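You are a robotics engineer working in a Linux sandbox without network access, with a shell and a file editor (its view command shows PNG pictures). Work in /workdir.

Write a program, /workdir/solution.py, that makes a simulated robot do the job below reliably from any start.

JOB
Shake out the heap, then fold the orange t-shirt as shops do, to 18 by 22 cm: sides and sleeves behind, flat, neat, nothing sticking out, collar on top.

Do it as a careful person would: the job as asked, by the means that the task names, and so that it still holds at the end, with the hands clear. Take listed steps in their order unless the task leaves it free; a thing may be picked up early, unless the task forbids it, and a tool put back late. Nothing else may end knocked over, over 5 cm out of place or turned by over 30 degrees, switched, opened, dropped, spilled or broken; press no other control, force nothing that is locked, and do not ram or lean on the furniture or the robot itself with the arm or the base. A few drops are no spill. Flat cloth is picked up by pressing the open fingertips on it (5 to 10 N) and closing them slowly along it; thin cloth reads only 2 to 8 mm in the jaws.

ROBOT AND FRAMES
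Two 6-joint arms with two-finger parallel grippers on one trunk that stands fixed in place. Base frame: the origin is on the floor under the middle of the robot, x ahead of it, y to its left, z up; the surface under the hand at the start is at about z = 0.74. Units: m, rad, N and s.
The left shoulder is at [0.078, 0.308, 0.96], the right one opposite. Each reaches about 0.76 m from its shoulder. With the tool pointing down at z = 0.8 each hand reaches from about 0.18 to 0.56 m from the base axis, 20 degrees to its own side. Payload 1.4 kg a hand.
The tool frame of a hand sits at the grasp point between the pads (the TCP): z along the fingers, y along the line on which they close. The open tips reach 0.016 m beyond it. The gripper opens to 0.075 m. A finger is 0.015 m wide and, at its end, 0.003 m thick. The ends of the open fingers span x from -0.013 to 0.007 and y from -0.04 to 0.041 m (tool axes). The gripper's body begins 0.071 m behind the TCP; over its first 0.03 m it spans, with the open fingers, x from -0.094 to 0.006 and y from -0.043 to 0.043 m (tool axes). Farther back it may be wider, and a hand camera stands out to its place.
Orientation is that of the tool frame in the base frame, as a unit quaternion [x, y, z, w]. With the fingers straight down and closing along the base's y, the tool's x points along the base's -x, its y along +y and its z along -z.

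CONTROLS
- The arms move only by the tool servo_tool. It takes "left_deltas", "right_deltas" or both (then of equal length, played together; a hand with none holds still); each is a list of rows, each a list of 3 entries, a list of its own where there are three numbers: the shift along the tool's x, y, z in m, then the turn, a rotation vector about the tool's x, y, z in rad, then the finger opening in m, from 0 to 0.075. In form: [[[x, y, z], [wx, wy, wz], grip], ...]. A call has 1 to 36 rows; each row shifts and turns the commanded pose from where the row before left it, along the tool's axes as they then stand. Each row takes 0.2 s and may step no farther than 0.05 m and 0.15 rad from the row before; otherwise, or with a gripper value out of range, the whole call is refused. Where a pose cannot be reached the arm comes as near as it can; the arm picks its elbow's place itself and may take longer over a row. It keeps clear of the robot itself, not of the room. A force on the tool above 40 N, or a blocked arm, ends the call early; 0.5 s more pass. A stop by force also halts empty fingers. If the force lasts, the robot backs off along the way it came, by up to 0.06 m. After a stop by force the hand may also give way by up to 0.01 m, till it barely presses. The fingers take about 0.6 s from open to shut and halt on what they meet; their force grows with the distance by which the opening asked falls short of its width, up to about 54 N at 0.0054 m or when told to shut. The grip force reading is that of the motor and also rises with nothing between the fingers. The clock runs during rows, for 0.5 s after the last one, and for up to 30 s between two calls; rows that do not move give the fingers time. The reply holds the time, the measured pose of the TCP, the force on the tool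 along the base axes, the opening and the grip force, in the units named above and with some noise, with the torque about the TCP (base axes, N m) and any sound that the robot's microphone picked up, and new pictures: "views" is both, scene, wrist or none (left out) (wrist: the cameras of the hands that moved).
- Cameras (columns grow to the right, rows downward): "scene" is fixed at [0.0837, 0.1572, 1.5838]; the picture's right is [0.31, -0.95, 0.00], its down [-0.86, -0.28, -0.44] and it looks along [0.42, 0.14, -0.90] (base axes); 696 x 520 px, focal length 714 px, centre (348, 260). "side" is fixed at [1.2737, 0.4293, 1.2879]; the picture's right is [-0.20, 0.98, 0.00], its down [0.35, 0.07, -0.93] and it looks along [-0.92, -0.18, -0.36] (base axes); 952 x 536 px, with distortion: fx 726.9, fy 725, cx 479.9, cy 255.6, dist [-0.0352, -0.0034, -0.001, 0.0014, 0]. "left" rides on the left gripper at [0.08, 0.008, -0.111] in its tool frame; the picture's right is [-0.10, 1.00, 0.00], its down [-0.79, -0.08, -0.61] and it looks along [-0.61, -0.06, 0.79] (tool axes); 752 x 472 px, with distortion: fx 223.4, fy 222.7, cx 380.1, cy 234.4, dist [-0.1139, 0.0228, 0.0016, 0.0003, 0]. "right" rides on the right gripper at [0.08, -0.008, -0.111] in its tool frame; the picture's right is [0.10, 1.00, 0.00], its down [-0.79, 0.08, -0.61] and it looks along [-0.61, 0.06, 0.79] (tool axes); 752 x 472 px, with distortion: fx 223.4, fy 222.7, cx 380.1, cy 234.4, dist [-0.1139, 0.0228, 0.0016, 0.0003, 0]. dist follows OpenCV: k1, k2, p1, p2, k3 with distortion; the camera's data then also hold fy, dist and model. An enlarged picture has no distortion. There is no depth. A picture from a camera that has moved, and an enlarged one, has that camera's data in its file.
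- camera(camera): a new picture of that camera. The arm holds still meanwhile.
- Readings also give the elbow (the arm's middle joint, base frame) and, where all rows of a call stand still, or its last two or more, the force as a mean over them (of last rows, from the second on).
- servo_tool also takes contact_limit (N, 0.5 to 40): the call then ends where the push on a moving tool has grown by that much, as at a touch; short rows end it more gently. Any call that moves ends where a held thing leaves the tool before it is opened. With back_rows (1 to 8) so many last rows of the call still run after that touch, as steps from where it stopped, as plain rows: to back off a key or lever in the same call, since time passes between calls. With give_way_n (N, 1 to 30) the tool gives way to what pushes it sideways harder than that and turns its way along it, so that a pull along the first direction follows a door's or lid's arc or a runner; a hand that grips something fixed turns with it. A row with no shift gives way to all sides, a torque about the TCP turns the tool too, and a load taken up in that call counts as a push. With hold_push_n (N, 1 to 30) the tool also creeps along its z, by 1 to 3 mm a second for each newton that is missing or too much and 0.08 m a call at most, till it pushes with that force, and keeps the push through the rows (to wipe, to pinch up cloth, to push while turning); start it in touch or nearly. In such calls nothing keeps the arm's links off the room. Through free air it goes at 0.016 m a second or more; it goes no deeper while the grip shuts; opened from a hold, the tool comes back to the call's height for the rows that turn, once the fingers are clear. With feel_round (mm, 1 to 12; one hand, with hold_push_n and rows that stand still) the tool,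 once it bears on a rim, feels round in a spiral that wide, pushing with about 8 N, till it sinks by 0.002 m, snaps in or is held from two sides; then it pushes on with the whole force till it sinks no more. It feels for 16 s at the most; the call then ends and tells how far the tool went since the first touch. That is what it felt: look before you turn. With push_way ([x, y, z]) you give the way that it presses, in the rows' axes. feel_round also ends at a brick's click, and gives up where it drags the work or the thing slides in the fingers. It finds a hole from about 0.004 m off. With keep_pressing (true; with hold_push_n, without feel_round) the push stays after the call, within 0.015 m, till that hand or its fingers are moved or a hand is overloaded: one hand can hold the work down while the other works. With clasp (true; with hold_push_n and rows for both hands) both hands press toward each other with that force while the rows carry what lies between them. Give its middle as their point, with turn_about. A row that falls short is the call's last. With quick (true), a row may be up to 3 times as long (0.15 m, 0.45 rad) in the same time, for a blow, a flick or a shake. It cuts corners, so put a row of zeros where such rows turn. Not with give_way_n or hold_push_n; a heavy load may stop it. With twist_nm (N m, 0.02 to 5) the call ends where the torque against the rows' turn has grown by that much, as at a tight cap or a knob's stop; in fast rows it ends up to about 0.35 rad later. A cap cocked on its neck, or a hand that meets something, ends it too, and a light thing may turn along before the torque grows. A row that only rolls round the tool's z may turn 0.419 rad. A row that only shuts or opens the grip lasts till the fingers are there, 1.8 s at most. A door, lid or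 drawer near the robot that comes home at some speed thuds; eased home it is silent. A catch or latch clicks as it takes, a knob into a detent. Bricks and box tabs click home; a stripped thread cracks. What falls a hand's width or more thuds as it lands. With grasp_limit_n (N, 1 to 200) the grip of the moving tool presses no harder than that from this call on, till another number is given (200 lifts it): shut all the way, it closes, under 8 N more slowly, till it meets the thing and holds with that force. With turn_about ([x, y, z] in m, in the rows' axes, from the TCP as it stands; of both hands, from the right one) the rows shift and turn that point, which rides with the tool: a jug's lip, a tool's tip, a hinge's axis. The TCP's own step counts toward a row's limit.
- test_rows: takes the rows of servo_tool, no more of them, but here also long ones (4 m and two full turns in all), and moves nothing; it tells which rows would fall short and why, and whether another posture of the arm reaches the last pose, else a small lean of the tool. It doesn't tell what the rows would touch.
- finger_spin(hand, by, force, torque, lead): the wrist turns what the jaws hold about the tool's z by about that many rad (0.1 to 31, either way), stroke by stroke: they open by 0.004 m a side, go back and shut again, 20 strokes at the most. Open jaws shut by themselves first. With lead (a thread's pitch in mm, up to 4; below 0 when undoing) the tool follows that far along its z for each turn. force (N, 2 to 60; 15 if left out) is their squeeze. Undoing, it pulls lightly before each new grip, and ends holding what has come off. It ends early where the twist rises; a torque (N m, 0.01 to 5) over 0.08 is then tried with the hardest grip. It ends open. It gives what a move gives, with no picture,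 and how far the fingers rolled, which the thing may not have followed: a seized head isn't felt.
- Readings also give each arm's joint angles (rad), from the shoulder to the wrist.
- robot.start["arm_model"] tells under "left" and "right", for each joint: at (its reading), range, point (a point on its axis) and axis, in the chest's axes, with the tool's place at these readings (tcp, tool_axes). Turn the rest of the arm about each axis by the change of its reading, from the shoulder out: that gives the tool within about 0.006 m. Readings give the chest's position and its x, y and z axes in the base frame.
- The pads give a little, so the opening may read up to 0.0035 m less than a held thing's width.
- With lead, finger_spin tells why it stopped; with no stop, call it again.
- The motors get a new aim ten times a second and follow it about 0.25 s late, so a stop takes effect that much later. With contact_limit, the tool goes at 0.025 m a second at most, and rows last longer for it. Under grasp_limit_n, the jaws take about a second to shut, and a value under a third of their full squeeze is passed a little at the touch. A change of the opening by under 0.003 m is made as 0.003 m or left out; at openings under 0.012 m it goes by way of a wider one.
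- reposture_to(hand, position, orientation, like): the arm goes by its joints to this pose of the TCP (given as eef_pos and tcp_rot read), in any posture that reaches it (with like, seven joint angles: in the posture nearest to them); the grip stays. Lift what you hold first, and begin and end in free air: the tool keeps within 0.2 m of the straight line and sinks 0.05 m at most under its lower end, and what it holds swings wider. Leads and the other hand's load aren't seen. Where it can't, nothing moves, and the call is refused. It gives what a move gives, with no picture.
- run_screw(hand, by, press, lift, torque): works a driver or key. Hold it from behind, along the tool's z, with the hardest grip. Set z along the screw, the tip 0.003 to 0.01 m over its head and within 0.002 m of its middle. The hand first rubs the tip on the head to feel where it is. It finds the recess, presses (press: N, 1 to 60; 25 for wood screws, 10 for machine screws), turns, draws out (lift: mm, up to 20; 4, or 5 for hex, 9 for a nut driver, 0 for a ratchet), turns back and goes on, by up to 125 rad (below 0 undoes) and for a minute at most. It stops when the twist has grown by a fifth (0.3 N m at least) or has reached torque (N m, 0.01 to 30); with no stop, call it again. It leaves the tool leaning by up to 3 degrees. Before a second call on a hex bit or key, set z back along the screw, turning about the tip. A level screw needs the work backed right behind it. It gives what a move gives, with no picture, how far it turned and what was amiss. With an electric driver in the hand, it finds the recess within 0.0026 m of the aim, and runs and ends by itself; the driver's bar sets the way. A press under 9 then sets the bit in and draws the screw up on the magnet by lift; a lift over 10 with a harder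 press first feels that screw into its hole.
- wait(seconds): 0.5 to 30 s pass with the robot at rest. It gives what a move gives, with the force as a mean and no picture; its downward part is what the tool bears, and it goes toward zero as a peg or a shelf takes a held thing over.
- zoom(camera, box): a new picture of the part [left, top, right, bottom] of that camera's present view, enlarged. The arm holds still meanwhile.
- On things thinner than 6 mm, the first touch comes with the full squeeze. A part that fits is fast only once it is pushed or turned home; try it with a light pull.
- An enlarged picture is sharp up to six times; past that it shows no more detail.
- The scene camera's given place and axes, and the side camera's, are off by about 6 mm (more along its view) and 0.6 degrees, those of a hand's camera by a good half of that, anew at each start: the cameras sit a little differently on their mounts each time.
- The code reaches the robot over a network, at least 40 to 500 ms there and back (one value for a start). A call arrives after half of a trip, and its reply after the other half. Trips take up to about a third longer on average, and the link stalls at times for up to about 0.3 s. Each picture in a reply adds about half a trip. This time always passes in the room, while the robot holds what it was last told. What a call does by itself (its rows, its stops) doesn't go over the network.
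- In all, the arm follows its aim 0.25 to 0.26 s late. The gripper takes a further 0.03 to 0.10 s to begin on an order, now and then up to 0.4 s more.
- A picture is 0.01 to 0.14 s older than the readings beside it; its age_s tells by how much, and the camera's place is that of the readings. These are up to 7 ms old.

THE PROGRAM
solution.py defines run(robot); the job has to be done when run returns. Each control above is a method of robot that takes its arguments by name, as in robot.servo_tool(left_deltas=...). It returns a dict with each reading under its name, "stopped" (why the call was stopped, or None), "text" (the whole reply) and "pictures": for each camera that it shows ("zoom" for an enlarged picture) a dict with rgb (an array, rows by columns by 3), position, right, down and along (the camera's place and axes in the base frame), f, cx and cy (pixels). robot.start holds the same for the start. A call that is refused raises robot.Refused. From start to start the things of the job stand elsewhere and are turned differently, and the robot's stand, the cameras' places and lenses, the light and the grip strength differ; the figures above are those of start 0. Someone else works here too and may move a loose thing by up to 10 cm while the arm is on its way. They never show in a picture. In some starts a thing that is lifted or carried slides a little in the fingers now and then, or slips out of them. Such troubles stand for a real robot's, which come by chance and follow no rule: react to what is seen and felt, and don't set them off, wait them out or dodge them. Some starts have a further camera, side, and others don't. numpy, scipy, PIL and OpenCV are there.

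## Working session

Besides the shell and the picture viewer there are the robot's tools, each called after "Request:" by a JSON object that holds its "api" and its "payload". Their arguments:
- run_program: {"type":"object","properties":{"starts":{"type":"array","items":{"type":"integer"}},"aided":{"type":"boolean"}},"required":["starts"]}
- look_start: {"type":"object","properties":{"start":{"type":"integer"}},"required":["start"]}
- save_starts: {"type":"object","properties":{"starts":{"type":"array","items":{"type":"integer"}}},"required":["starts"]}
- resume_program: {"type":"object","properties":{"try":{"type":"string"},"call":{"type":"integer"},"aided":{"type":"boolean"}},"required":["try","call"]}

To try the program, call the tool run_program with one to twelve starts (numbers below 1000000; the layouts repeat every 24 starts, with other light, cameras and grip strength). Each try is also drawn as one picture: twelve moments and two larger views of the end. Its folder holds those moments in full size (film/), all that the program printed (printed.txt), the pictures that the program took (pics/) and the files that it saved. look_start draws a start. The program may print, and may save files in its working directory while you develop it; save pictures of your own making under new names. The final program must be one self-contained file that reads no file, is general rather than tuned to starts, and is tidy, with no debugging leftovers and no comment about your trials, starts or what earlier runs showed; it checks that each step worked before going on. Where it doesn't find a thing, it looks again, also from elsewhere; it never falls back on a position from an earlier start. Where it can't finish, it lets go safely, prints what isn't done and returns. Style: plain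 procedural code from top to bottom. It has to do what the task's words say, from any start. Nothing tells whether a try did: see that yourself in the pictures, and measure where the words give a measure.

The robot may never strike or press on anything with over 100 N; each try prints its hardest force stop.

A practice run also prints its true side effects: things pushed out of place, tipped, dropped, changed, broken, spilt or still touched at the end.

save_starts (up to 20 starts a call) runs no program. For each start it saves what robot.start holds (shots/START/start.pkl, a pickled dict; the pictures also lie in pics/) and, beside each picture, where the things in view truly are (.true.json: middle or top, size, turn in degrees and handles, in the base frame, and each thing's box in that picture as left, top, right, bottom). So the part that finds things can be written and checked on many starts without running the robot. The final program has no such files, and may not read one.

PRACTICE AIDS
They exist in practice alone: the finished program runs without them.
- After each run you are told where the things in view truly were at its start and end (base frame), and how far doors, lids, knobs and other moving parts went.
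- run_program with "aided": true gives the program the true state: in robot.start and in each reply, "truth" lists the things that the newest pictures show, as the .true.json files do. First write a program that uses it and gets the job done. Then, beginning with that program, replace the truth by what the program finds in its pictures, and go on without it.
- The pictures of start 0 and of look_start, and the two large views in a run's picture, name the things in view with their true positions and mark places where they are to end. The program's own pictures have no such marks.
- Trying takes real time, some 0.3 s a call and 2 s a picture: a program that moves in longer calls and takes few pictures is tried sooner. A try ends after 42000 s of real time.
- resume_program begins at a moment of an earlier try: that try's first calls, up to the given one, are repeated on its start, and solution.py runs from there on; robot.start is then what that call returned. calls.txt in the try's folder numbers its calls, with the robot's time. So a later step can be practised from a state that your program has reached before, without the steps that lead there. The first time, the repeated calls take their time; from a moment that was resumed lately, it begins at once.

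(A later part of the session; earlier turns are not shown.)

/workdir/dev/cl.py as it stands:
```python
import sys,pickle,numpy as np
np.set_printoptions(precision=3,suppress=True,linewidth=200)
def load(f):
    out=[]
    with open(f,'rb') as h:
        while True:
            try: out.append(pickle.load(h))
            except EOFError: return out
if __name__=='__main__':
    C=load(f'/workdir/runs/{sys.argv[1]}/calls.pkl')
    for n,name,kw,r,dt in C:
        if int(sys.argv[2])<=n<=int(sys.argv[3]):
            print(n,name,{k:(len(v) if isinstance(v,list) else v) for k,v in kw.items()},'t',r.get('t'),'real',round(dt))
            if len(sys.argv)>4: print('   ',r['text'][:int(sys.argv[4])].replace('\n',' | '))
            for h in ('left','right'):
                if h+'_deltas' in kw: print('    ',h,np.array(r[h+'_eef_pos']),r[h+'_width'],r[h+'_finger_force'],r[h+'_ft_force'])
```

Request:
{"api": "run_program", "payload": {"starts": [88,89,90,91,92,93,94,95,96,97,98,99], "aided": true}}

```text
start 88: the program ran to its end; ended at 267 s after 105 calls; force stops 0; side effects: none; picture: runs/017_start88/film.png
truly, at the start (base frame, m): orange t-shirt middle [0.473, 0.269, 0.772], its own corners (two of the hem, then the upper outer ends) [[0.394, 0.265, 0.741], [0.466, 0.274, 0.741], [0.522, 0.171, 0.741], [0.418, 0.346, 0.741]], the middle of its top edge [0.557, 0.247, 0.745], 21% lying open; red mailer left inner wall middle [0.39, -0.258, 0.741], turned to 0.0 degrees (shut 90.0, open 0.0); red mailer left wall top middle [0.39, -0.293, 0.741], turned to 0.0 degrees (shut 90.0, open 0.0); red mailer left front ear middle [0.305, -0.341, 0.741], turned to -0.0 degrees (shut 90.0, open 0.0); red mailer left outer wall middle [0.39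, -0.329, 0.741], turned to -0.0 degrees (shut 90.0, open 0.0)
truly, at the end (base frame, m): orange t-shirt middle [0.363, 0.378, 0.748], its own corners (two of the hem, then the upper outer ends) [[0.432, 0.167, 0.742], [0.341, 0.181, 0.751], [0.387, 0.514, 0.759], [0.517, 0.421, 0.741]], the middle of its top edge [0.32, 0.55, 0.742], 68% lying open; red mailer left inner wall middle [0.39, -0.258, 0.741], turned to 0.0 degrees (shut 90.0, open 0.0)
truly, parts that move: red mailer left inner wall turns from 90 (shut) to 0 (open) degrees: 0 at the start, 0 to 0 on the way, 0 at the end; red mailer left wall top turns from 90 (shut) to 0 (open) degrees: 0 at the start, 0 to 0 on the way, 0 at the end; red mailer left front ear turns from 90 (shut) to 0 (open) degrees: -0 at the start, -0 to -0 on the way, -0 at the end; red mailer left outer wall turns from 90 (shut) to 0 (open) degrees: -0 at the start, -0 to -0 on the way, -0 at the end; red mailer left back ear turns from 90 (shut) to 0 (open) degrees: 0 at the start, 0 to 0 on the way, 0 at the end; red mailer front wall turns from 90 (shut) to 0 (open) degrees: 0 at the start, 0 to 0 on the way, 0 at the end; red mailer left lid wing turns from 90 (shut) to 0 (open) degrees: 0 at the start, 0 to 0 on the way, 0 at the end; red mailer back wall turns from 90 (shut) to 0 (open) degrees: -0 at the start, -0 to -0 on the way, -0 at the end

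start 89: the program ran to its end; ended at 207 s after 81 calls; force stops 0; side effects: boat tee is still touched; picture: runs/017_start89/film.png
truly, at the start (base frame, m): orange t-shirt middle [0.373, 0.319, 0.772], its own corners (two of the hem, then the upper outer ends) [[0.294, 0.315, 0.741], [0.366, 0.324, 0.741], [0.422, 0.221, 0.741], [0.318, 0.396, 0.741]], the middle of its top edge [0.457, 0.297, 0.745], 21% lying open; red mailer left inner wall middle [0.29, -0.208, 0.741], turned to 0.0 degrees (shut 90.0, open 0.0); red mailer left wall top middle [0.29, -0.243, 0.741], turned to 0.0 degrees (shut 90.0, open 0.0); red mailer left outer wall middle [0.29, -0.279, 0.741], turned to -0.0 degrees (shut 90.0, open 0.0); red mailer left front ear middle [0.205, -0.291, 0.741], turned to -0.0 degrees (shut 90.0, open 0.0); red mailer left back ear middle [0.375, -0.291, 0.741], turned to 0.0 degrees (shut 90.0, open 0.0); enamel basin middle [0.618, -0.012, 0.78], turned -84.0 degrees; red mailer left lid wing middle [0.461, -0.299, 0.741], turned to 0.0 degrees (shut 90.0, open 0.0)
truly, at the end (base frame, m): orange t-shirt middle [0.324, 0.096, 0.768], its own corners (two of the hem, then the upper outer ends) [[0.382, -0.127, 0.745], [0.268, -0.104, 0.756], [0.385, 0.195, 0.815], [0.286, 0.176, 0.79]], the middle of its top edge [0.347, 0.261, 0.82], 43% lying open; enamel basin middle [0.618, -0.012, 0.78], turned -84.0 degrees; red mailer left inner wall middle [0.29, -0.208, 0.741], turned to 0.0 degrees (shut 90.0, open 0.0)
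truly, parts that move: red mailer left inner wall turns from 90 (shut) to 0 (open) degrees: 0 at the start, 0 to 0 on the way, 0 at the end; red mailer left wall top turns from 90 (shut) to 0 (open) degrees: 0 at the start, 0 to 0 on the way, 0 at the end; red mailer left outer wall turns from 90 (shut) to 0 (open) degrees: -0 at the start, -0 to -0 on the way, -0 at the end; red mailer left front ear turns from 90 (shut) to 0 (open) degrees: -0 at the start, -0 to -0 on the way, -0 at the end; red mailer left back ear turns from 90 (shut) to 0 (open) degrees: 0 at the start, 0 to 0 on the way, 0 at the end; red mailer left lid wing turns from 90 (shut) to 0 (open) degrees: 0 at the start, 0 to 0 on the way, 0 at the end; red mailer back wall turns from 90 (shut) to 0 (open) degrees: -0 at the start, -0 to -0 on the way, -0 at the end; red mailer front wall turns from 90 (shut) to 0 (open) degrees: 0 at the start, 0 to 0 on the way, 0 at the end

start 90: the program ran to its end; ended at 206 s after 84 calls; force stops 0; side effects: none; picture: runs/017_start90/film.png
truly, at the start (base frame, m): orange t-shirt middle [0.373, 0.319, 0.772], its own corners (two of the hem, then the upper outer ends) [[0.294, 0.315, 0.741], [0.366, 0.324, 0.741], [0.422, 0.221, 0.741], [0.318, 0.396, 0.741]], the middle of its top edge [0.457, 0.297, 0.745], 21% lying open; red mailer left inner wall middle [0.29, -0.208, 0.741], turned to 0.0 degrees (shut 90.0, open 0.0); red mailer left wall top middle [0.29, -0.243, 0.741], turned to 0.0 degrees (shut 90.0, open 0.0); red mailer left outer wall middle [0.29, -0.279, 0.741], turned to -0.0 degrees (shut 90.0, open 0.0); red mailer left front ear middle [0.205, -0.291, 0.741], turned to -0.0 degrees (shut 90.0, open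 0.0); red mailer left back ear middle [0.375, -0.291, 0.741], turned to 0.0 degrees (shut 90.0, open 0.0); enamel basin middle [0.631, 0.022, 0.78], turned -88.0 degrees; red mailer left lid wing middle [0.461, -0.299, 0.741], turned to 0.0 degrees (shut 90.0, open 0.0)
truly, at the end (base frame, m): orange t-shirt middle [0.318, -0.074, 0.755], its own corners (two of the hem, then the upper outer ends) [[0.406, -0.138, 0.752], [0.285, -0.124, 0.744], [0.387, -0.132, 0.765], [0.282, -0.134, 0.749]], the middle of its top edge [0.306, -0.066, 0.764], 25% lying open; red mailer left inner wall middle [0.29, -0.208, 0.741], turned to 0.0 degrees (shut 90.0, open 0.0); red mailer left wall top middle [0.29, -0.243, 0.741], turned to 0.0 degrees (shut 90.0, open 0.0); red mailer left outer wall middle [0.29, -0.279, 0.741], turned to -0.0 degrees (shut 90.0, open 0.0); red mailer left back ear middle [0.375, -0.291, 0.741], turned to 0.0 degrees (shut 90.0, open 0.0); red mailer left front ear middle [0.205, -0.291, 0.741], turned to -0.0 degrees (shut 90.0, open 0.0); red mailer left lid wing middle [0.461, -0.299, 0.741], turned to 0.0 degrees (shut 90.0, open 0.0); red mailer middle [0.29, -0.4, 0.741], turned -90.0 degrees; red mailer back wall middle [0.377, -0.4, 0.741], turned to -0.0 degrees (shut 90.0, open 0.0); red mailer front wall middle [0.204, -0.4, 0.741], turned to 0.0 degrees (shut 90.0, open 0.0); red mailer lid middle [0.461, -0.4, 0.741], turned to -0.0 degrees (shut 90.0, open 0.0); enamel basin middle [0.631, 0.022, 0.78], turned -88.0 degrees; red mailer right back ear middle [0.375, -0.509, 0.741], turned to 0.0 degrees (shut 90.0, open 0.0); red mailer right outer wall middle [0.29, -0.521, 0.741], turned to -0.0 degrees (shut 90.0, open 0.0);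 red mailer right front ear middle [0.205, -0.509, 0.741], turned to -0.0 degrees (shut 90.0, open 0.0)
truly, parts that move: red mailer left inner wall turns from 90 (shut) to 0 (open) degrees: 0 at the start, 0 to 0 on the way, 0 at the end; red mailer left wall top turns from 90 (shut) to 0 (open) degrees: 0 at the start, 0 to 0 on the way, 0 at the end; red mailer left outer wall turns from 90 (shut) to 0 (open) degrees: -0 at the start, -0 to -0 on the way, -0 at the end; red mailer left front ear turns from 90 (shut) to 0 (open) degrees: -0 at the start, -0 to -0 on the way, -0 at the end; red mailer left back ear turns from 90 (shut) to 0 (open) degrees: 0 at the start, 0 to 0 on the way, 0 at the end; red mailer left lid wing turns from 90 (shut) to 0 (open) degrees: 0 at the start, 0 to 0 on the way, 0 at the end; red mailer back wall turns from 90 (shut) to 0 (open) degrees: -0 at the start, -0 to -0 on the way, -0 at the end; red mailer front wall turns from 90 (shut) to 0 (open) degrees: 0 at the start, 0 to 0 on the way, 0 at the end

start 91: the program ran to its end; ended at 198 s after 86 calls; force stops 0; side effects: boat tee is still touched; picture: runs/017_start91/film.png
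truly, at the start (base frame, m): orange t-shirt middle [0.373, 0.319, 0.772], its own corners (two of the hem, then the upper outer ends) [[0.294, 0.315, 0.741], [0.366, 0.324, 0.741], [0.422, 0.221, 0.741], [0.318, 0.396, 0.741]], the middle of its top edge [0.457, 0.297, 0.745], 21% lying open; red mailer left inner wall middle [0.29, -0.208, 0.741], turned to 0.0 degrees (shut 90.0, open 0.0); red mailer left wall top middle [0.29, -0.243, 0.741], turned to 0.0 degrees (shut 90.0, open 0.0); enamel basin middle [0.594, -0.006, 0.78], turned -78.0 degrees; red mailer left outer wall middle [0.29, -0.279, 0.741], turned to -0.0 degrees (shut 90.0, open 0.0); red mailer left front ear middle [0.205, -0.291, 0.741], turned to -0.0 degrees (shut 90.0, open 0.0); red mailer left back ear middle [0.375, -0.291, 0.741], turned to 0.0 degrees (shut 90.0, open 0.0)
truly, at the end (base frame, m): orange t-shirt middle [0.313, 0.093, 0.77], its own corners (two of the hem, then the upper outer ends) [[0.373, -0.119, 0.754], [0.286, -0.11, 0.747], [0.342, 0.173, 0.82], [0.279, 0.178, 0.777]], the middle of its top edge [0.305, 0.258, 0.803], 41% lying open; enamel basin middle [0.595, -0.006, 0.78], turned -78.0 degrees; red mailer left inner wall middle [0.29, -0.208, 0.741], turned to 0.0 degrees (shut 90.0, open 0.0)
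truly, parts that move: red mailer left inner wall turns from 90 (shut) to 0 (open) degrees: 0 at the start, 0 to 0 on the way, 0 at the end; red mailer left wall top turns from 90 (shut) to 0 (open) degrees: 0 at the start, 0 to 0 on the way, 0 at the end; red mailer left outer wall turns from 90 (shut) to 0 (open) degrees: -0 at the start, -0 to -0 on the way, -0 at the end; red mailer left front ear turns from 90 (shut) to 0 (open) degrees: -0 at the start, -0 to -0 on the way, -0 at the end; red mailer left back ear turns from 90 (shut) to 0 (open) degrees: 0 at the start, 0 to 0 on the way, 0 at the end; red mailer left lid wing turns from 90 (shut) to 0 (open) degrees: 0 at the start, 0 to 0 on the way, 0 at the end; red mailer back wall turns from 90 (shut) to 0 (open) degrees: -0 at the start, -0 to -0 on the way, -0 at the end; red mailer front wall turns from 90 (shut) to 0 (open) degrees: 0 at the start, 0 to 0 on the way, 0 at the end

start 92: the program ran to its end; ended at 208 s after 79 calls; force stops 0; side effects: none; picture: runs/017_start92/film.png
truly, at the start (base frame, m): orange t-shirt middle [0.367, 0.251, 0.772], its own corners (two of the hem, then the upper outer ends) [[0.446, 0.255, 0.741], [0.374, 0.246, 0.741], [0.318, 0.349, 0.741], [0.422, 0.174, 0.741]], the middle of its top edge [0.283, 0.273, 0.745], 20% lying open; red mailer left inner wall middle [0.29, -0.258, 0.741], turned to 0.0 degrees (shut 90.0, open 0.0); red mailer left wall top middle [0.29, -0.293, 0.741], turned to 0.0 degrees (shut 90.0, open 0.0); enamel basin middle [0.616, -0.065, 0.78], turned -86.0 degrees; red mailer left outer wall middle [0.29, -0.329, 0.741], turned to -0.0 degrees (shut 90.0, open 0.0); red mailer left front ear middle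 [0.205, -0.341, 0.741], turned to -0.0 degrees (shut 90.0, open 0.0); red mailer left back ear middle [0.375, -0.341, 0.741], turned to 0.0 degrees (shut 90.0, open 0.0)
truly, at the end (base frame, m): orange t-shirt middle [0.316, -0.068, 0.755], its own corners (two of the hem, then the upper outer ends) [[0.362, -0.138, 0.749], [0.279, -0.116, 0.746], [0.376, -0.131, 0.757], [0.275, -0.101, 0.747]], the middle of its top edge [0.311, -0.085, 0.764], 24% lying open; red mailer left inner wall middle [0.29, -0.258, 0.741], turned to 0.0 degrees (shut 90.0, open 0.0); red mailer left wall top middle [0.29, -0.293, 0.741], turned to 0.0 degrees (shut 90.0, open 0.0); red mailer left outer wall middle [0.29, -0.329, 0.741], turned to -0.0 degrees (shut 90.0, open 0.0); red mailer left back ear middle [0.375, -0.341, 0.741], turned to 0.0 degrees (shut 90.0, open 0.0); red mailer left front ear middle [0.205, -0.341, 0.741], turned to -0.0 degrees (shut 90.0, open 0.0); red mailer left lid wing middle [0.461, -0.349, 0.741], turned to 0.0 degrees (shut 90.0, open 0.0); enamel basin middle [0.616, -0.065, 0.78], turned -86.0 degrees; red mailer middle [0.29, -0.45, 0.741], turned -90.0 degrees; red mailer back wall middle [0.377, -0.45, 0.741], turned to -0.0 degrees (shut 90.0, open 0.0); red mailer front wall middle [0.204, -0.45, 0.741], turned to 0.0 degrees (shut 90.0, open 0.0); red mailer lid middle [0.461, -0.45, 0.741], turned to -0.0 degrees (shut 90.0, open 0.0); red mailer tuck flap middle [0.543, -0.45, 0.741], turned to -0.0 degrees (shut 90.0, open 0.0)
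truly, parts that move: red mailer left inner wall turns from 90 (shut) to 0 (open) degrees: 0 at the start, 0 to 0 on the way, 0 at the end; red mailer left wall top turns from 90 (shut) to 0 (open) degrees: 0 at the start, 0 to 0 on the way, 0 at the end; red mailer left outer wall turns from 90 (shut) to 0 (open) degrees: -0 at the start, -0 to -0 on the way, -0 at the end; red mailer left front ear turns from 90 (shut) to 0 (open) degrees: -0 at the start, -0 to -0 on the way, -0 at the end; red mailer left back ear turns from 90 (shut) to 0 (open) degrees: 0 at the start, 0 to 0 on the way, 0 at the end; red mailer left lid wing turns from 90 (shut) to 0 (open) degrees: 0 at the start, 0 to 0 on the way, 0 at the end; red mailer back wall turns from 90 (shut) to 0 (open) degrees: -0 at the start, -0 to -0 on the way, -0 at the end; red mailer front wall turns from 90 (shut) to 0 (open) degrees: 0 at the start, 0 to 0 on the way, 0 at the end

start 93: the program ran to its end; ended at 87 s after 45 calls; force stops 0; side effects: none; picture: runs/017_start93/film.png
truly, at the start (base frame, m): orange t-shirt middle [0.417, 0.251, 0.772], its own corners (two of the hem, then the upper outer ends) [[0.496, 0.255, 0.741], [0.424, 0.246, 0.741], [0.368, 0.349, 0.741], [0.472, 0.174, 0.741]], the middle of its top edge [0.333, 0.273, 0.745], 20% lying open; red mailer left inner wall middle [0.34, -0.258, 0.741], turned to 0.0 degrees (shut 90.0, open 0.0); red mailer left wall top middle [0.34, -0.293, 0.741], turned to 0.0 degrees (shut 90.0, open 0.0); red mailer left outer wall middle [0.34, -0.329, 0.741], turned to -0.0 degrees (shut 90.0, open 0.0); red mailer left front ear middle [0.255, -0.341, 0.741], turned to -0.0 degrees (shut 90.0, open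 0.0)
truly, at the end (base frame, m): orange t-shirt middle [0.429, 0.077, 0.752], its own corners (two of the hem, then the upper outer ends) [[0.475, -0.052, 0.751], [0.545, 0.131, 0.752], [0.42, 0.324, 0.749], [0.316, -0.016, 0.75]], the middle of its top edge [0.272, 0.119, 0.742], 57% lying open; red mailer left inner wall middle [0.34, -0.258, 0.741], turned to 0.0 degrees (shut 90.0, open 0.0); red mailer left wall top middle [0.34, -0.293, 0.741], turned to 0.0 degrees (shut 90.0, open 0.0); red mailer left front ear middle [0.255, -0.341, 0.741], turned to -0.0 degrees (shut 90.0, open 0.0); red mailer left outer wall middle [0.34, -0.329, 0.741], turned to -0.0 degrees (shut 90.0, open 0.0); red mailer left back ear middle [0.425, -0.341, 0.741], turned to 0.0 degrees (shut 90.0, open 0.0); red mailer front wall middle [0.254, -0.45, 0.741], turned to 0.0 degrees (shut 90.0, open 0.0); red mailer middle [0.34, -0.45, 0.741], turned -90.0 degrees; red mailer back wall middle [0.427, -0.45, 0.741], turned to -0.0 degrees (shut 90.0, open 0.0); red mailer left lid wing middle [0.511, -0.349, 0.741], turned to 0.0 degrees (shut 90.0, open 0.0); red mailer right front ear middle [0.255, -0.559, 0.741], turned to -0.0 degrees (shut 90.0, open 0.0); red mailer lid middle [0.511, -0.45, 0.741], turned to -0.0 degrees (shut 90.0, open 0.0); red mailer right outer wall middle [0.34, -0.571, 0.741], turned to -0.0 degrees (shut 90.0, open 0.0); red mailer right back ear middle [0.425, -0.559, 0.741], turned to 0.0 degrees (shut 90.0, open 0.0); red mailer right wall top middle [0.34, -0.607, 0.741], turned to 0.0 degrees (shut 90.0, open 0.0); red mailer tuck flap middle [0.593, -0.45, 0.741], turned to -0.0 degrees (shut 90.0, open 0.0)
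truly, parts that move: red mailer left inner wall turns from 90 (shut) to 0 (open) degrees: 0 at the start, 0 to 0 on the way, 0 at the end; red mailer left wall top turns from 90 (shut) to 0 (open) degrees: 0 at the start, 0 to 0 on the way, 0 at the end; red mailer left outer wall turns from 90 (shut) to 0 (open) degrees: -0 at the start, -0 to -0 on the way, -0 at the end; red mailer left front ear turns from 90 (shut) to 0 (open) degrees: -0 at the start, -0 to -0 on the way, -0 at the end; red mailer left back ear turns from 90 (shut) to 0 (open) degrees: 0 at the start, 0 to 0 on the way, 0 at the end; red mailer left lid wing turns from 90 (shut) to 0 (open) degrees: 0 at the start, 0 to 0 on the way, 0 at the end; red mailer front wall turns from 90 (shut) to 0 (open) degrees: 0 at the start, 0 to 0 on the way, 0 at the end; red mailer back wall turns from 90 (shut) to 0 (open) degrees: -0 at the start, -0 to -0 on the way, -0 at the end

start 94: the program ran to its end; ended at 214 s after 76 calls; force stops 0; side effects: none; picture: runs/017_start94/film.png
truly, at the start (base frame, m): orange t-shirt middle [0.373, 0.269, 0.772], its own corners (two of the hem, then the upper outer ends) [[0.294, 0.265, 0.741], [0.366, 0.274, 0.741], [0.422, 0.171, 0.741], [0.318, 0.346, 0.741]], the middle of its top edge [0.457, 0.247, 0.745], 21% lying open; red mailer left inner wall middle [0.29, -0.258, 0.741], turned to 0.0 degrees (shut 90.0, open 0.0); red mailer left wall top middle [0.29, -0.293, 0.741], turned to 0.0 degrees (shut 90.0, open 0.0); enamel basin middle [0.602, -0.046, 0.78], turned -76.0 degrees; red mailer left outer wall middle [0.29, -0.329, 0.741], turned to -0.0 degrees (shut 90.0, open 0.0); red mailer left front ear middle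 [0.205, -0.341, 0.741], turned to -0.0 degrees (shut 90.0, open 0.0); red mailer left back ear middle [0.375, -0.341, 0.741], turned to 0.0 degrees (shut 90.0, open 0.0)
truly, at the end (base frame, m): orange t-shirt middle [0.315, -0.071, 0.758], its own corners (two of the hem, then the upper outer ends) [[0.372, -0.13, 0.746], [0.262, -0.098, 0.744], [0.355, -0.153, 0.769], [0.283, -0.115, 0.745]], the middle of its top edge [0.342, -0.076, 0.773], 24% lying open; red mailer left inner wall middle [0.29, -0.258, 0.741], turned to 0.0 degrees (shut 90.0, open 0.0); red mailer left wall top middle [0.29, -0.293, 0.741], turned to 0.0 degrees (shut 90.0, open 0.0); red mailer left outer wall middle [0.29, -0.329, 0.741], turned to -0.0 degrees (shut 90.0, open 0.0); red mailer left back ear middle [0.375, -0.341, 0.741], turned to 0.0 degrees (shut 90.0, open 0.0); red mailer left front ear middle [0.205, -0.341, 0.741], turned to -0.0 degrees (shut 90.0, open 0.0); red mailer left lid wing middle [0.461, -0.349, 0.741], turned to 0.0 degrees (shut 90.0, open 0.0); enamel basin middle [0.602, -0.046, 0.78], turned -76.0 degrees; red mailer middle [0.29, -0.45, 0.741], turned -90.0 degrees; red mailer front wall middle [0.204, -0.45, 0.741], turned to 0.0 degrees (shut 90.0, open 0.0)
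truly, parts that move: red mailer left inner wall turns from 90 (shut) to 0 (open) degrees: 0 at the start, 0 to 0 on the way, 0 at the end; red mailer left wall top turns from 90 (shut) to 0 (open) degrees: 0 at the start, 0 to 0 on the way, 0 at the end; red mailer left outer wall turns from 90 (shut) to 0 (open) degrees: -0 at the start, -0 to -0 on the way, -0 at the end; red mailer left front ear turns from 90 (shut) to 0 (open) degrees: -0 at the start, -0 to -0 on the way, -0 at the end; red mailer left back ear turns from 90 (shut) to 0 (open) degrees: 0 at the start, 0 to 0 on the way, 0 at the end; red mailer left lid wing turns from 90 (shut) to 0 (open) degrees: 0 at the start, 0 to 0 on the way, 0 at the end; red mailer back wall turns from 90 (shut) to 0 (open) degrees: -0 at the start, -0 to -0 on the way, -0 at the end; red mailer front wall turns from 90 (shut) to 0 (open) degrees: 0 at the start, 0 to 0 on the way, 0 at the end

start 95: the program ran to its end; ended at 287 s after 119 calls; force stops 0; side effects: boat tee is still touched; picture: runs/017_start95/film.png
truly, at the start (base frame, m): orange t-shirt middle [0.367, 0.351, 0.772], its own corners (two of the hem, then the upper outer ends) [[0.446, 0.355, 0.741], [0.374, 0.346, 0.741], [0.318, 0.449, 0.741], [0.422, 0.274, 0.741]], the middle of its top edge [0.283, 0.373, 0.745], 20% lying open; red mailer left inner wall middle [0.29, -0.158, 0.741], turned to 0.0 degrees (shut 90.0, open 0.0); red mailer left wall top middle [0.29, -0.193, 0.741], turned to 0.0 degrees (shut 90.0, open 0.0); red mailer left outer wall middle [0.29, -0.229, 0.741], turned to -0.0 degrees (shut 90.0, open 0.0); red mailer left front ear middle [0.205, -0.241, 0.741], turned to -0.0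 degrees (shut 90.0, open 0.0); red mailer left back ear middle [0.375, -0.241, 0.741], turned to 0.0 degrees (shut 90.0, open 0.0); enamel basin middle [0.598, 0.039, 0.78], turned -81.0 degrees; red mailer left lid wing middle [0.461, -0.249, 0.741], turned to 0.0 degrees (shut 90.0, open 0.0); red mailer middle [0.29, -0.35, 0.741], turned -90.0 degrees; red mailer front wall middle [0.204, -0.35, 0.741], turned to 0.0 degrees (shut 90.0, open 0.0); red mailer back wall middle [0.377, -0.35, 0.741], turned to -0.0 degrees (shut 90.0, open 0.0)
truly, at the end (base frame, m): orange t-shirt middle [0.438, 0.384, 0.991], its own corners (two of the hem, then the upper outer ends) [[0.474, 0.227, 1.074], [0.457, 0.171, 0.862], [0.433, 0.476, 0.798], [0.503, 0.5, 1.061]], the middle of its top edge [0.373, 0.541, 1.043], 23% lying open; enamel basin middle [0.599, 0.039, 0.78], turned -82.0 degrees
truly, parts that move: red mailer left inner wall turns from 90 (shut) to 0 (open) degrees: 0 at the start, 0 to 0 on the way, 0 at the end; red mailer left wall top turns from 90 (shut) to 0 (open) degrees: 0 at the start, 0 to 0 on the way, 0 at the end; red mailer left outer wall turns from 90 (shut) to 0 (open) degrees: -0 at the start, -0 to -0 on the way, -0 at the end; red mailer left front ear turns from 90 (shut) to 0 (open) degrees: -0 at the start, -0 to -0 on the way, -0 at the end; red mailer left back ear turns from 90 (shut) to 0 (open) degrees: 0 at the start, 0 to 0 on the way, 0 at the end; red mailer left lid wing turns from 90 (shut) to 0 (open) degrees: 0 at the start, 0 to 0 on the way, 0 at the end; red mailer front wall turns from 90 (shut) to 0 (open) degrees: 0 at the start, 0 to 0 on the way, 0 at the end; red mailer back wall turns from 90 (shut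) to 0 (open) degrees: -0 at the start, -0 to -0 on the way, -0 at the end

start 96: the program ran to its end; ended at 175 s after 75 calls; force stops 0; side effects: none; picture: runs/017_start96/film.png
truly, at the start (base frame, m): orange t-shirt middle [0.417, 0.351, 0.772], its own corners (two of the hem, then the upper outer ends) [[0.496, 0.355, 0.741], [0.424, 0.346, 0.741], [0.368, 0.449, 0.741], [0.472, 0.274, 0.741]], the middle of its top edge [0.333, 0.373, 0.745], 20% lying open; red mailer left inner wall middle [0.34, -0.158, 0.741], turned to 0.0 degrees (shut 90.0, open 0.0); red mailer left wall top middle [0.34, -0.193, 0.741], turned to 0.0 degrees (shut 90.0, open 0.0); red mailer left outer wall middle [0.34, -0.229, 0.741], turned to -0.0 degrees (shut 90.0, open 0.0); red mailer left front ear middle [0.255, -0.241, 0.741], turned to -0.0 degrees (shut 90.0, open 0.0); red mailer left back ear middle [0.425, -0.241, 0.741], turned to 0.0 degrees (shut 90.0, open 0.0); red mailer left lid wing middle [0.511, -0.249, 0.741], turned to 0.0 degrees (shut 90.0, open 0.0); enamel basin middle [0.654, 0.015, 0.78], turned -88.0 degrees
truly, at the end (base frame, m): orange t-shirt middle [0.33, -0.065, 0.758], its own corners (two of the hem, then the upper outer ends) [[0.372, -0.125, 0.745], [0.303, -0.114, 0.755], [0.396, -0.125, 0.764], [0.326, -0.105, 0.745]], the middle of its top edge [0.317, -0.091, 0.78], 23% lying open; red mailer left inner wall middle [0.34, -0.158, 0.741], turned to 0.0 degrees (shut 90.0, open 0.0); red mailer left wall top middle [0.34, -0.193, 0.741], turned to 0.0 degrees (shut 90.0, open 0.0); red mailer left outer wall middle [0.34, -0.229, 0.741], turned to -0.0 degrees (shut 90.0, open 0.0); red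 mailer left front ear middle [0.255, -0.241, 0.741], turned to -0.0 degrees (shut 90.0, open 0.0); red mailer left back ear middle [0.425, -0.241, 0.741], turned to 0.0 degrees (shut 90.0, open 0.0); red mailer middle [0.34, -0.35, 0.741], turned -90.0 degrees; red mailer left lid wing middle [0.511, -0.249, 0.741], turned to 0.0 degrees (shut 90.0, open 0.0); red mailer front wall middle [0.254, -0.35, 0.741], turned to -0.0 degrees (shut 90.0, open 0.0); red mailer back wall middle [0.427, -0.35, 0.741], turned to -0.0 degrees (shut 90.0, open 0.0); red mailer lid middle [0.511, -0.35, 0.741], turned to 0.0 degrees (shut 90.0, open 0.0); red mailer right front ear middle [0.255, -0.459, 0.741], turned to -0.0 degrees (shut 90.0, open 0.0); red mailer right outer wall middle [0.34, -0.471, 0.741], turned to -0.0 degrees (shut 90.0, open 0.0); red mailer right back ear middle [0.425, -0.459, 0.741], turned to -0.0 degrees (shut 90.0, open 0.0); red mailer tuck flap middle [0.593, -0.35, 0.741], turned to 0.0 degrees (shut 90.0, open 0.0); red mailer right lid wing middle [0.511, -0.451, 0.741], turned to 0.0 degrees (shut 90.0, open 0.0)
truly, parts that move: red mailer left inner wall turns from 90 (shut) to 0 (open) degrees: 0 at the start, 0 to 0 on the way, 0 at the end; red mailer left wall top turns from 90 (shut) to 0 (open) degrees: 0 at the start, 0 to 0 on the way, 0 at the end; red mailer left outer wall turns from 90 (shut) to 0 (open) degrees: -0 at the start, -0 to -0 on the way, -0 at the end; red mailer left front ear turns from 90 (shut) to 0 (open) degrees: -0 at the start, -0 to -0 on the way, -0 at the end; red mailer left back ear turns from 90 (shut) to 0 (open) degrees: 0 at the start, 0 to 0 on the way, 0 at the end; red mailer left lid wing turns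 from 90 (shut) to 0 (open) degrees: 0 at the start, 0 to 0 on the way, 0 at the end; red mailer front wall turns from 90 (shut) to 0 (open) degrees: 0 at the start, 0 to 0 on the way, -0 at the end; red mailer back wall turns from 90 (shut) to 0 (open) degrees: -0 at the start, -0 to -0 on the way, -0 at the end

start 97: the program ran to its end; ended at 137 s after 61 calls; force stops 0; side effects: none; picture: runs/017_start97/film.png
truly, at the start (base frame, m): orange t-shirt middle [0.373, 0.269, 0.772], its own corners (two of the hem, then the upper outer ends) [[0.294, 0.265, 0.741], [0.366, 0.274, 0.741], [0.422, 0.171, 0.741], [0.318, 0.346, 0.741]], the middle of its top edge [0.457, 0.247, 0.745], 21% lying open; red mailer left inner wall middle [0.29, -0.258, 0.741], turned to 0.0 degrees (shut 90.0, open 0.0); red mailer left wall top middle [0.29, -0.293, 0.741], turned to 0.0 degrees (shut 90.0, open 0.0); enamel basin middle [0.627, -0.062, 0.78], turned -95.0 degrees; red mailer left outer wall middle [0.29, -0.329, 0.741], turned to -0.0 degrees (shut 90.0, open 0.0)
truly, at the end (base frame, m): orange t-shirt middle [0.373, 0.376, 0.746], its own corners (two of the hem, then the upper outer ends) [[0.464, 0.172, 0.742], [0.325, 0.16, 0.744], [0.387, 0.484, 0.767], [0.555, 0.448, 0.746]], the middle of its top edge [0.331, 0.549, 0.745], 74% lying open; red mailer left inner wall middle [0.29, -0.258, 0.741], turned to 0.0 degrees (shut 90.0, open 0.0); red mailer left wall top middle [0.29, -0.293, 0.741], turned to 0.0 degrees (shut 90.0, open 0.0); red mailer left outer wall middle [0.29, -0.329, 0.741], turned to -0.0 degrees (shut 90.0, open 0.0); enamel basin middle [0.627, -0.062, 0.78], turned -95.0 degrees; red mailer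 left front ear middle [0.205, -0.341, 0.741], turned to -0.0 degrees (shut 90.0, open 0.0)
truly, parts that move: red mailer left inner wall turns from 90 (shut) to 0 (open) degrees: 0 at the start, 0 to 0 on the way, 0 at the end; red mailer left wall top turns from 90 (shut) to 0 (open) degrees: 0 at the start, 0 to 0 on the way, 0 at the end; red mailer left outer wall turns from 90 (shut) to 0 (open) degrees: -0 at the start, -0 to -0 on the way, -0 at the end; red mailer left back ear turns from 90 (shut) to 0 (open) degrees: 0 at the start, 0 to 0 on the way, 0 at the end; red mailer left front ear turns from 90 (shut) to 0 (open) degrees: -0 at the start, -0 to -0 on the way, -0 at the end; red mailer left lid wing turns from 90 (shut) to 0 (open) degrees: 0 at the start, 0 to 0 on the way, 0 at the end; red mailer back wall turns from 90 (shut) to 0 (open) degrees: -0 at the start, -0 to -0 on the way, -0 at the end; red mailer front wall turns from 90 (shut) to 0 (open) degrees: 0 at the start, 0 to 0 on the way, 0 at the end

start 98: the program ran to its end; ended at 250 s after 88 calls; force stops 0; side effects: none; picture: runs/017_start98/film.png
truly, at the start (base frame, m): orange t-shirt middle [0.373, 0.369, 0.772], its own corners (two of the hem, then the upper outer ends) [[0.294, 0.365, 0.741], [0.366, 0.374, 0.741], [0.422, 0.271, 0.741], [0.318, 0.446, 0.741]], the middle of its top edge [0.457, 0.347, 0.745], 21% lying open; red mailer left inner wall middle [0.29, -0.158, 0.741], turned to 0.0 degrees (shut 90.0, open 0.0); red mailer left wall top middle [0.29, -0.193, 0.741], turned to 0.0 degrees (shut 90.0, open 0.0); red mailer left outer wall middle [0.29, -0.229, 0.741], turned to -0.0 degrees (shut 90.0, open 0.0); red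 mailer left front ear middle [0.205, -0.241, 0.741], turned to -0.0 degrees (shut 90.0, open 0.0); red mailer left back ear middle [0.375, -0.241, 0.741], turned to 0.0 degrees (shut 90.0, open 0.0); enamel basin middle [0.61, 0.02, 0.78], turned -79.0 degrees; red mailer left lid wing middle [0.461, -0.249, 0.741], turned to 0.0 degrees (shut 90.0, open 0.0); red mailer middle [0.29, -0.35, 0.741], turned -90.0 degrees; red mailer front wall middle [0.204, -0.35, 0.741], turned to 0.0 degrees (shut 90.0, open 0.0)
truly, at the end (base frame, m): orange t-shirt middle [0.32, -0.057, 0.756], its own corners (two of the hem, then the upper outer ends) [[0.35, -0.125, 0.756], [0.293, -0.115, 0.746], [0.384, -0.089, 0.75], [0.296, -0.093, 0.745]], the middle of its top edge [0.308, -0.096, 0.785], 25% lying open; red mailer left inner wall middle [0.29, -0.158, 0.741], turned to 0.0 degrees (shut 90.0, open 0.0); red mailer left wall top middle [0.29, -0.193, 0.741], turned to 0.0 degrees (shut 90.0, open 0.0); red mailer left outer wall middle [0.29, -0.229, 0.741], turned to -0.0 degrees (shut 90.0, open 0.0); red mailer left back ear middle [0.375, -0.241, 0.741], turned to 0.0 degrees (shut 90.0, open 0.0); red mailer left front ear middle [0.205, -0.241, 0.741], turned to -0.0 degrees (shut 90.0, open 0.0); red mailer left lid wing middle [0.461, -0.249, 0.741], turned to 0.0 degrees (shut 90.0, open 0.0); red mailer middle [0.29, -0.35, 0.741], turned -90.0 degrees; red mailer back wall middle [0.377, -0.35, 0.741], turned to -0.0 degrees (shut 90.0, open 0.0); red mailer front wall middle [0.204, -0.35, 0.741], turned to -0.0 degrees (shut 90.0, open 0.0); red mailer lid middle [0.461, -0.35, 0.741], turned to 0.0 degrees (shut 90.0, open 0.0); red mailer tuck flap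 middle [0.543, -0.35, 0.741], turned to 0.0 degrees (shut 90.0, open 0.0); red mailer right back ear middle [0.375, -0.459, 0.741], turned to -0.0 degrees (shut 90.0, open 0.0); enamel basin middle [0.61, 0.02, 0.78], turned -79.0 degrees; red mailer right outer wall middle [0.29, -0.471, 0.741], turned to -0.0 degrees (shut 90.0, open 0.0); red mailer right lid wing middle [0.461, -0.451, 0.741], turned to 0.0 degrees (shut 90.0, open 0.0)
truly, parts that move: red mailer left inner wall turns from 90 (shut) to 0 (open) degrees: 0 at the start, 0 to 0 on the way, 0 at the end; red mailer left wall top turns from 90 (shut) to 0 (open) degrees: 0 at the start, 0 to 0 on the way, 0 at the end; red mailer left outer wall turns from 90 (shut) to 0 (open) degrees: -0 at the start, -0 to -0 on the way, -0 at the end; red mailer left front ear turns from 90 (shut) to 0 (open) degrees: -0 at the start, -0 to -0 on the way, -0 at the end; red mailer left back ear turns from 90 (shut) to 0 (open) degrees: 0 at the start, 0 to 0 on the way, 0 at the end; red mailer left lid wing turns from 90 (shut) to 0 (open) degrees: 0 at the start, 0 to 0 on the way, 0 at the end; red mailer front wall turns from 90 (shut) to 0 (open) degrees: 0 at the start, 0 to 0 on the way, -0 at the end; red mailer back wall turns from 90 (shut) to 0 (open) degrees: -0 at the start, -0 to -0 on the way, -0 at the end

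start 99: the program ran to its end; ended at 206 s after 75 calls; force stops 0; side effects: none; picture: runs/017_start99/film.png
truly, at the start (base frame, m): orange t-shirt middle [0.367, 0.351, 0.772], its own corners (two of the hem, then the upper outer ends) [[0.446, 0.355, 0.741], [0.374, 0.346, 0.741], [0.318, 0.449, 0.741], [0.422, 0.274, 0.741]], the middle of its top edge [0.283, 0.373, 0.745], 20% lying open; red mailer left inner wall middle [0.29, -0.158, 0.741], turned to 0.0 degrees (shut 90.0, open 0.0); red mailer left wall top middle [0.29, -0.193, 0.741], turned to 0.0 degrees (shut 90.0, open 0.0); red mailer left outer wall middle [0.29, -0.229, 0.741], turned to -0.0 degrees (shut 90.0, open 0.0); red mailer left front ear middle [0.205, -0.241, 0.741], turned to -0.0 degrees (shut 90.0, open 0.0); red mailer left back ear middle [0.375, -0.241, 0.741], turned to 0.0 degrees (shut 90.0, open 0.0); enamel basin middle [0.62, 0.03, 0.78], turned -86.0 degrees; red mailer left lid wing middle [0.461, -0.249, 0.741], turned to 0.0 degrees (shut 90.0, open 0.0); red mailer middle [0.29, -0.35, 0.741], turned -90.0 degrees
truly, at the end (base frame, m): orange t-shirt middle [0.314, -0.077, 0.758], its own corners (two of the hem, then the upper outer ends) [[0.399, -0.134, 0.755], [0.292, -0.108, 0.75], [0.375, -0.138, 0.779], [0.308, -0.122, 0.754]], the middle of its top edge [0.308, -0.089, 0.767], 24% lying open; red mailer left inner wall middle [0.29, -0.158, 0.741], turned to -0.0 degrees (shut 90.0, open 0.0); red mailer left wall top middle [0.29, -0.193, 0.741], turned to -0.0 degrees (shut 90.0, open 0.0); red mailer left outer wall middle [0.29, -0.229, 0.741], turned to -0.0 degrees (shut 90.0, open 0.0); red mailer left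 back ear middle [0.375, -0.241, 0.741], turned to 0.0 degrees (shut 90.0, open 0.0); red mailer left front ear middle [0.205, -0.241, 0.741], turned to -0.0 degrees (shut 90.0, open 0.0); red mailer left lid wing middle [0.461, -0.249, 0.741], turned to 0.0 degrees (shut 90.0, open 0.0); red mailer middle [0.29, -0.35, 0.741], turned -90.0 degrees; red mailer back wall middle [0.377, -0.35, 0.741], turned to -0.0 degrees (shut 90.0, open 0.0); red mailer lid middle [0.461, -0.35, 0.741], turned to 0.0 degrees (shut 90.0, open 0.0); red mailer front wall middle [0.204, -0.35, 0.741], turned to -0.0 degrees (shut 90.0, open 0.0); red mailer tuck flap middle [0.543, -0.35, 0.741], turned to 0.0 degrees (shut 90.0, open 0.0); red mailer right outer wall middle [0.29, -0.471, 0.741], turned to -0.0 degrees (shut 90.0, open 0.0); enamel basin middle [0.62, 0.03, 0.78], turned -86.0 degrees; red mailer right front ear middle [0.205, -0.459, 0.741], turned to -0.0 degrees (shut 90.0, open 0.0); red mailer right wall top middle [0.29, -0.507, 0.741], turned to 0.0 degrees (shut 90.0, open 0.0)
truly, parts that move: red mailer left inner wall turns from 90 (shut) to 0 (open) degrees: 0 at the start, 0 to 0 on the way, -0 at the end; red mailer left wall top turns from 90 (shut) to 0 (open) degrees: 0 at the start, 0 to 0 on the way, -0 at the end; red mailer left outer wall turns from 90 (shut) to 0 (open) degrees: -0 at the start, -0 to -0 on the way, -0 at the end; red mailer left front ear turns from 90 (shut) to 0 (open) degrees: -0 at the start, -0 to -0 on the way, -0 at the end; red mailer left back ear turns from 90 (shut) to 0 (open) degrees: 0 at the start, 0 to 0 on the way, 0 at the end; red mailer left lid wing turns from 90 (shut) to 0 (open) degrees: 0 at the start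, 0 to 0 on the way, 0 at the end; red mailer back wall turns from 90 (shut) to 0 (open) degrees: -0 at the start, -0 to -0 on the way, -0 at the end; red mailer front wall turns from 90 (shut) to 0 (open) degrees: 0 at the start, 0 to 0 on the way, -0 at the end
```

```bash
cd /workdir/runs; for r in 017_start*; do echo "== $r $(head -1 $r/log.txt | sed "s/.*{//;s/'//g;s/: /=/g")"; grep -E "SETBACK|STOPPED|SHORT|CAP|WITHDRAW|\] (pair|hem|END|strip) [^l]|\]   -> |\] fit" $r/log.txt | cut -c1-88 | sed 's/ open.*//;s/ t[0-9.]*\]/]/;s/face_up //' | tr '\n' ';' | cut -c1-1100; echo; done; cd ../dev; python snaps.py a.png 5 2.0 '017_start*' 'end\.look' 0.17 0.47 -0.22 0.17
```

```text
== 017_start88 shake=s, uH=0.09, slope=0, taut=-0.004, wipe=0, uL=0.105, uR=0.087, aside=0.015, landing=0.05, arch=0.25}
[18] pair [(3, 0.025), (2, 0.022)] 0.479;[27] hem [(0, 0.019), (1, 0.042)] 0.2571;[41] fit 0.0032 [0.322 0.132] 94 False true -1.0;[52] fit 0.0111 [0.269 0.136] 87 True true 1.0;[63] fit 0.0116 [0.308 0.117] 85 False true -1.0;[74] fit 0.0115 [0.314 0.094] 94 True true 1.0;[86] fit 0.0116 [0.373 0.119] 97 False true -1.0;[96] fit 0.0073 [0.271 0.082] 91 True true 1.0;[105] SETBACK the shirt doesn't come to lie flat;

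== 017_start89 shake=sf, uH=0.105, slope=0, taut=0.004, wipe=0, uL=0.105, uR=0.087, aside=0.015, landing=0.05, arch=0.4}
[19] pair [(3, 0.026), (2, 0.018)] 0.4974;[29] hem [(0, 0.015), (1, 0.046)] 0.271;[44] fit 0.0035 [0.329 0.128] 94 False true -1.0;[55] fit 0.0039 [0.271 0.125] 85 True true 1.0;[67] fit 0.0044 [0.332 0.145] 91 False true -1.0;[73] strip [0.337 0.154] 90 0.4218;[78] strip [ 0.4   -0.034] 106 0.3359;[81] SHORT right hand out of reach, approached as far as the arm can: row 5 (row ;[81] SETBACK a hand fell short of its aim;

== 017_start90 shake=f, uH=0.09, slope=0.12, taut=0.004, wipe=1, uL=0.095, uR=0.095, aside=0.026, landing=0.03, arch=0.25}
[18] pair [(3, 0.032), (2, 0.024)] 0.4919;[27] hem [(0, 0.021), (1, 0.048)] 0.2585;[40] fit 0.0047 [0.321 0.123] 96 False true -1.0;[51] fit 0.0049 [0.289 0.151] 91 True true 1.0;[62] fit 0.0034 [0.317 0.183] 91 False true -1.0;[74] strip [0.332 0.188] 90 0.4204;[79] strip [ 0.313 -0.134] 89 0.4212;[84] END [0.184 0.208] 0.9226 True;

== 017_start91 shake=s, uH=0.105, slope=0.12, taut=-0.004, wipe=1, uL=0.095, uR=0.095, aside=0.026, landing=0.03, arch=0.4}
[18] pair [(3, 0.029), (2, 0.019)] 0.4968;[27] hem [(0, 0.018), (1, 0.036)] 0.2885;[41] fit 0.0049 [0.321 0.168] 94 False true -1.0;[51] fit 0.0037 [0.278 0.161] 89 True true 1.0;[61] fit 0.0055 [0.31  0.168] 89 False true -1.0;[73] strip [0.329 0.174] 91 0.427;[78] strip [ 0.328 -0.139] 96 0.4287;[83] strip [ 0.325 -0.136] 93 0.4326;[86] SHORT ;[86] SETBACK a hand fell short of its aim;

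== 017_start92 shake=sf, uH=0.09, slope=0, taut=-0.004, wipe=1, uL=0.095, uR=0.095, aside=0.026, landing=0.03, arch=0.25}
[21] pair [(2, 0.016), (3, 0.025)] 0.4926;[31] hem [(1, 0.008), (0, 0.081)] 0.2541;[45] fit 0.0056 [0.287 0.129] 84 True true 1.0;[57] fit 0.003 [0.342 0.129] 91 False true -1.0;[69] strip [0.354 0.136] 91 0.4223;[74] strip [ 0.31  -0.138] 87 0.4235;[79] END [0.187 0.2  ] 0.9175 True;

== 017_start93 shake=f, uH=0.105, slope=0, taut=0.004, wipe=1, uL=0.105, uR=0.095, aside=0.026, landing=0.05, arch=0.4}
[20] pair [(2, 0.017), (3, 0.038)] 0.4929;[29] hem [(1, 0.007), (0, 0.041)] 0.2704;[34] SHORT ;[34] SETBACK a hand fell short of its aim;[35] SHORT ;[35] SETBACK a hand fell short of its aim;[36] SHORT ;[36] SETBACK a hand fell short of its aim;[37] SHORT ;[37] SETBACK a hand fell short of its aim;[38] SHORT ;[38] SETBACK a hand fell short of its aim;[39] SHORT ;[39] SETBACK a hand fell short of its aim;[40] SHORT ;[40] SETBACK a hand fell short of its aim;[41] SHORT ;[41] SETBACK a hand fell short of its aim;[42] SHORT ;

== 017_start94 shake=s, uH=0.09, slope=0.12, taut=0.004, wipe=0, uL=0.105, uR=0.095, aside=0.026, landing=0.05, arch=0.25}
[18] pair [(3, 0.029), (2, 0.02)] 0.4839;[27] hem [(0, 0.016), (1, 0.051)] 0.2602;[39] fit 0.0033 [0.334 0.112] 92 False true -1.0;[49] fit 0.0034 [0.293 0.126] 89 True true 1.0;[60] fit 0.0038 [0.326 0.147] 87 False true -1.0;[66] strip [0.335 0.154] 90 0.4182;[71] strip [ 0.314 -0.13 ] 87 0.4137;[76] END [0.194 0.207] 0.8571 True;

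== 017_start95 shake=sf, uH=0.105, slope=0.12, taut=-0.004, wipe=0, uL=0.105, uR=0.095, aside=0.026, landing=0.05, arch=0.4}
[21] pair [(2, 0.017), (3, 0.026)] 0.4859;[31] hem [(1, 0.009), (0, 0.06)] 0.2731;[44] fit 0.0102 [0.332 0.151] 91 True true 1.0;[45] SETBACK the hands can't reach the cloth;[69] pair [(4, 0.074), (0, 0.023)] 0.4747;[69]   -> left;[79] pair [(3, 0.054), (0, 0.024)] 0.3652;[79]   -> right;[90] pair [(3, 0.057), (2, 0.085)] 0.3889;[100] hem [(0, 0.015), (1, 0.057)] 0.2728;[114] fit 0.0068 [0.337 0.154] 96 False true -1.0;[119] SETBACK a hand fell short of its aim;

== 017_start96 shake=f, uH=0.09, slope=0, taut=-0.004, wipe=0, uL=0.095, uR=0.087, aside=0.015, landing=0.03, arch=0.25}
[20] pair [(2, 0.021), (3, 0.026)] 0.4886;[28] hem [(1, 0.021), (0, 0.072)] 0.2261;[42] fit 0.0049 [0.277 0.149] 84 True true 1.0;[53] fit 0.0038 [0.304 0.125] 89 False true -1.0;[65] strip [0.327 0.132] 90 0.4201;[70] strip [ 0.325 -0.122] 90 0.4076;[75] END [0.186 0.202] 0.8966 True;

== 017_start97 shake=s, uH=0.105, slope=0, taut=0.004, wipe=0, uL=0.095, uR=0.087, aside=0.015, landing=0.03, arch=0.4}
[18] pair [(3, 0.027), (2, 0.047)] 0.4853;[27] hem [(0, 0.027), (1, 0.032)] 0.2591;[41] fit 0.0035 [0.33  0.134] 92 False true -1.0;[51] fit 0.0033 [0.285 0.127] 87 True true 1.0;[61] fit 0.0108 [0.412 0.15 ] 118 False true -1.0;[61] SETBACK the hands can't reach the cloth;

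== 017_start98 shake=sf, uH=0.09, slope=0.12, taut=0.004, wipe=1, uL=0.095, uR=0.087, aside=0.015, landing=0.03, arch=0.25}
[19] pair [(3, 0.02), (2, 0.022)] 0.4865;[29] hem [(0, 0.018), (1, 0.06)] 0.2509;[43] fit 0.0068 [0.317 0.175] 87 False true -1.0;[55] fit 0.0033 [0.307 0.15 ] 94 True true 1.0;[66] fit 0.004 [0.338 0.189] 92 False true -1.0;[78] strip [0.346 0.2  ] 91 0.4206;[83] strip [ 0.318 -0.12 ] 91 0.4111;[88] END [0.25  0.194] 0.6786 True;

== 017_start99 shake=f, uH=0.105, slope=0.12, taut=-0.004, wipe=1, uL=0.105, uR=0.087, aside=0.015, landing=0.05, arch=0.4}
[20] pair [(2, 0.017), (3, 0.02)] 0.491;[29] hem [(1, 0.01), (0, 0.045)] 0.275;[42] fit 0.0066 [0.317 0.176] 87 True true 1.0;[53] fit 0.0042 [0.318 0.194] 91 False true -1.0;[65] strip [0.347 0.2  ] 94 0.4228;[70] strip [ 0.309 -0.12 ] 90 0.4059;[75] END [0.205 0.24 ] 0.6165 True;
```

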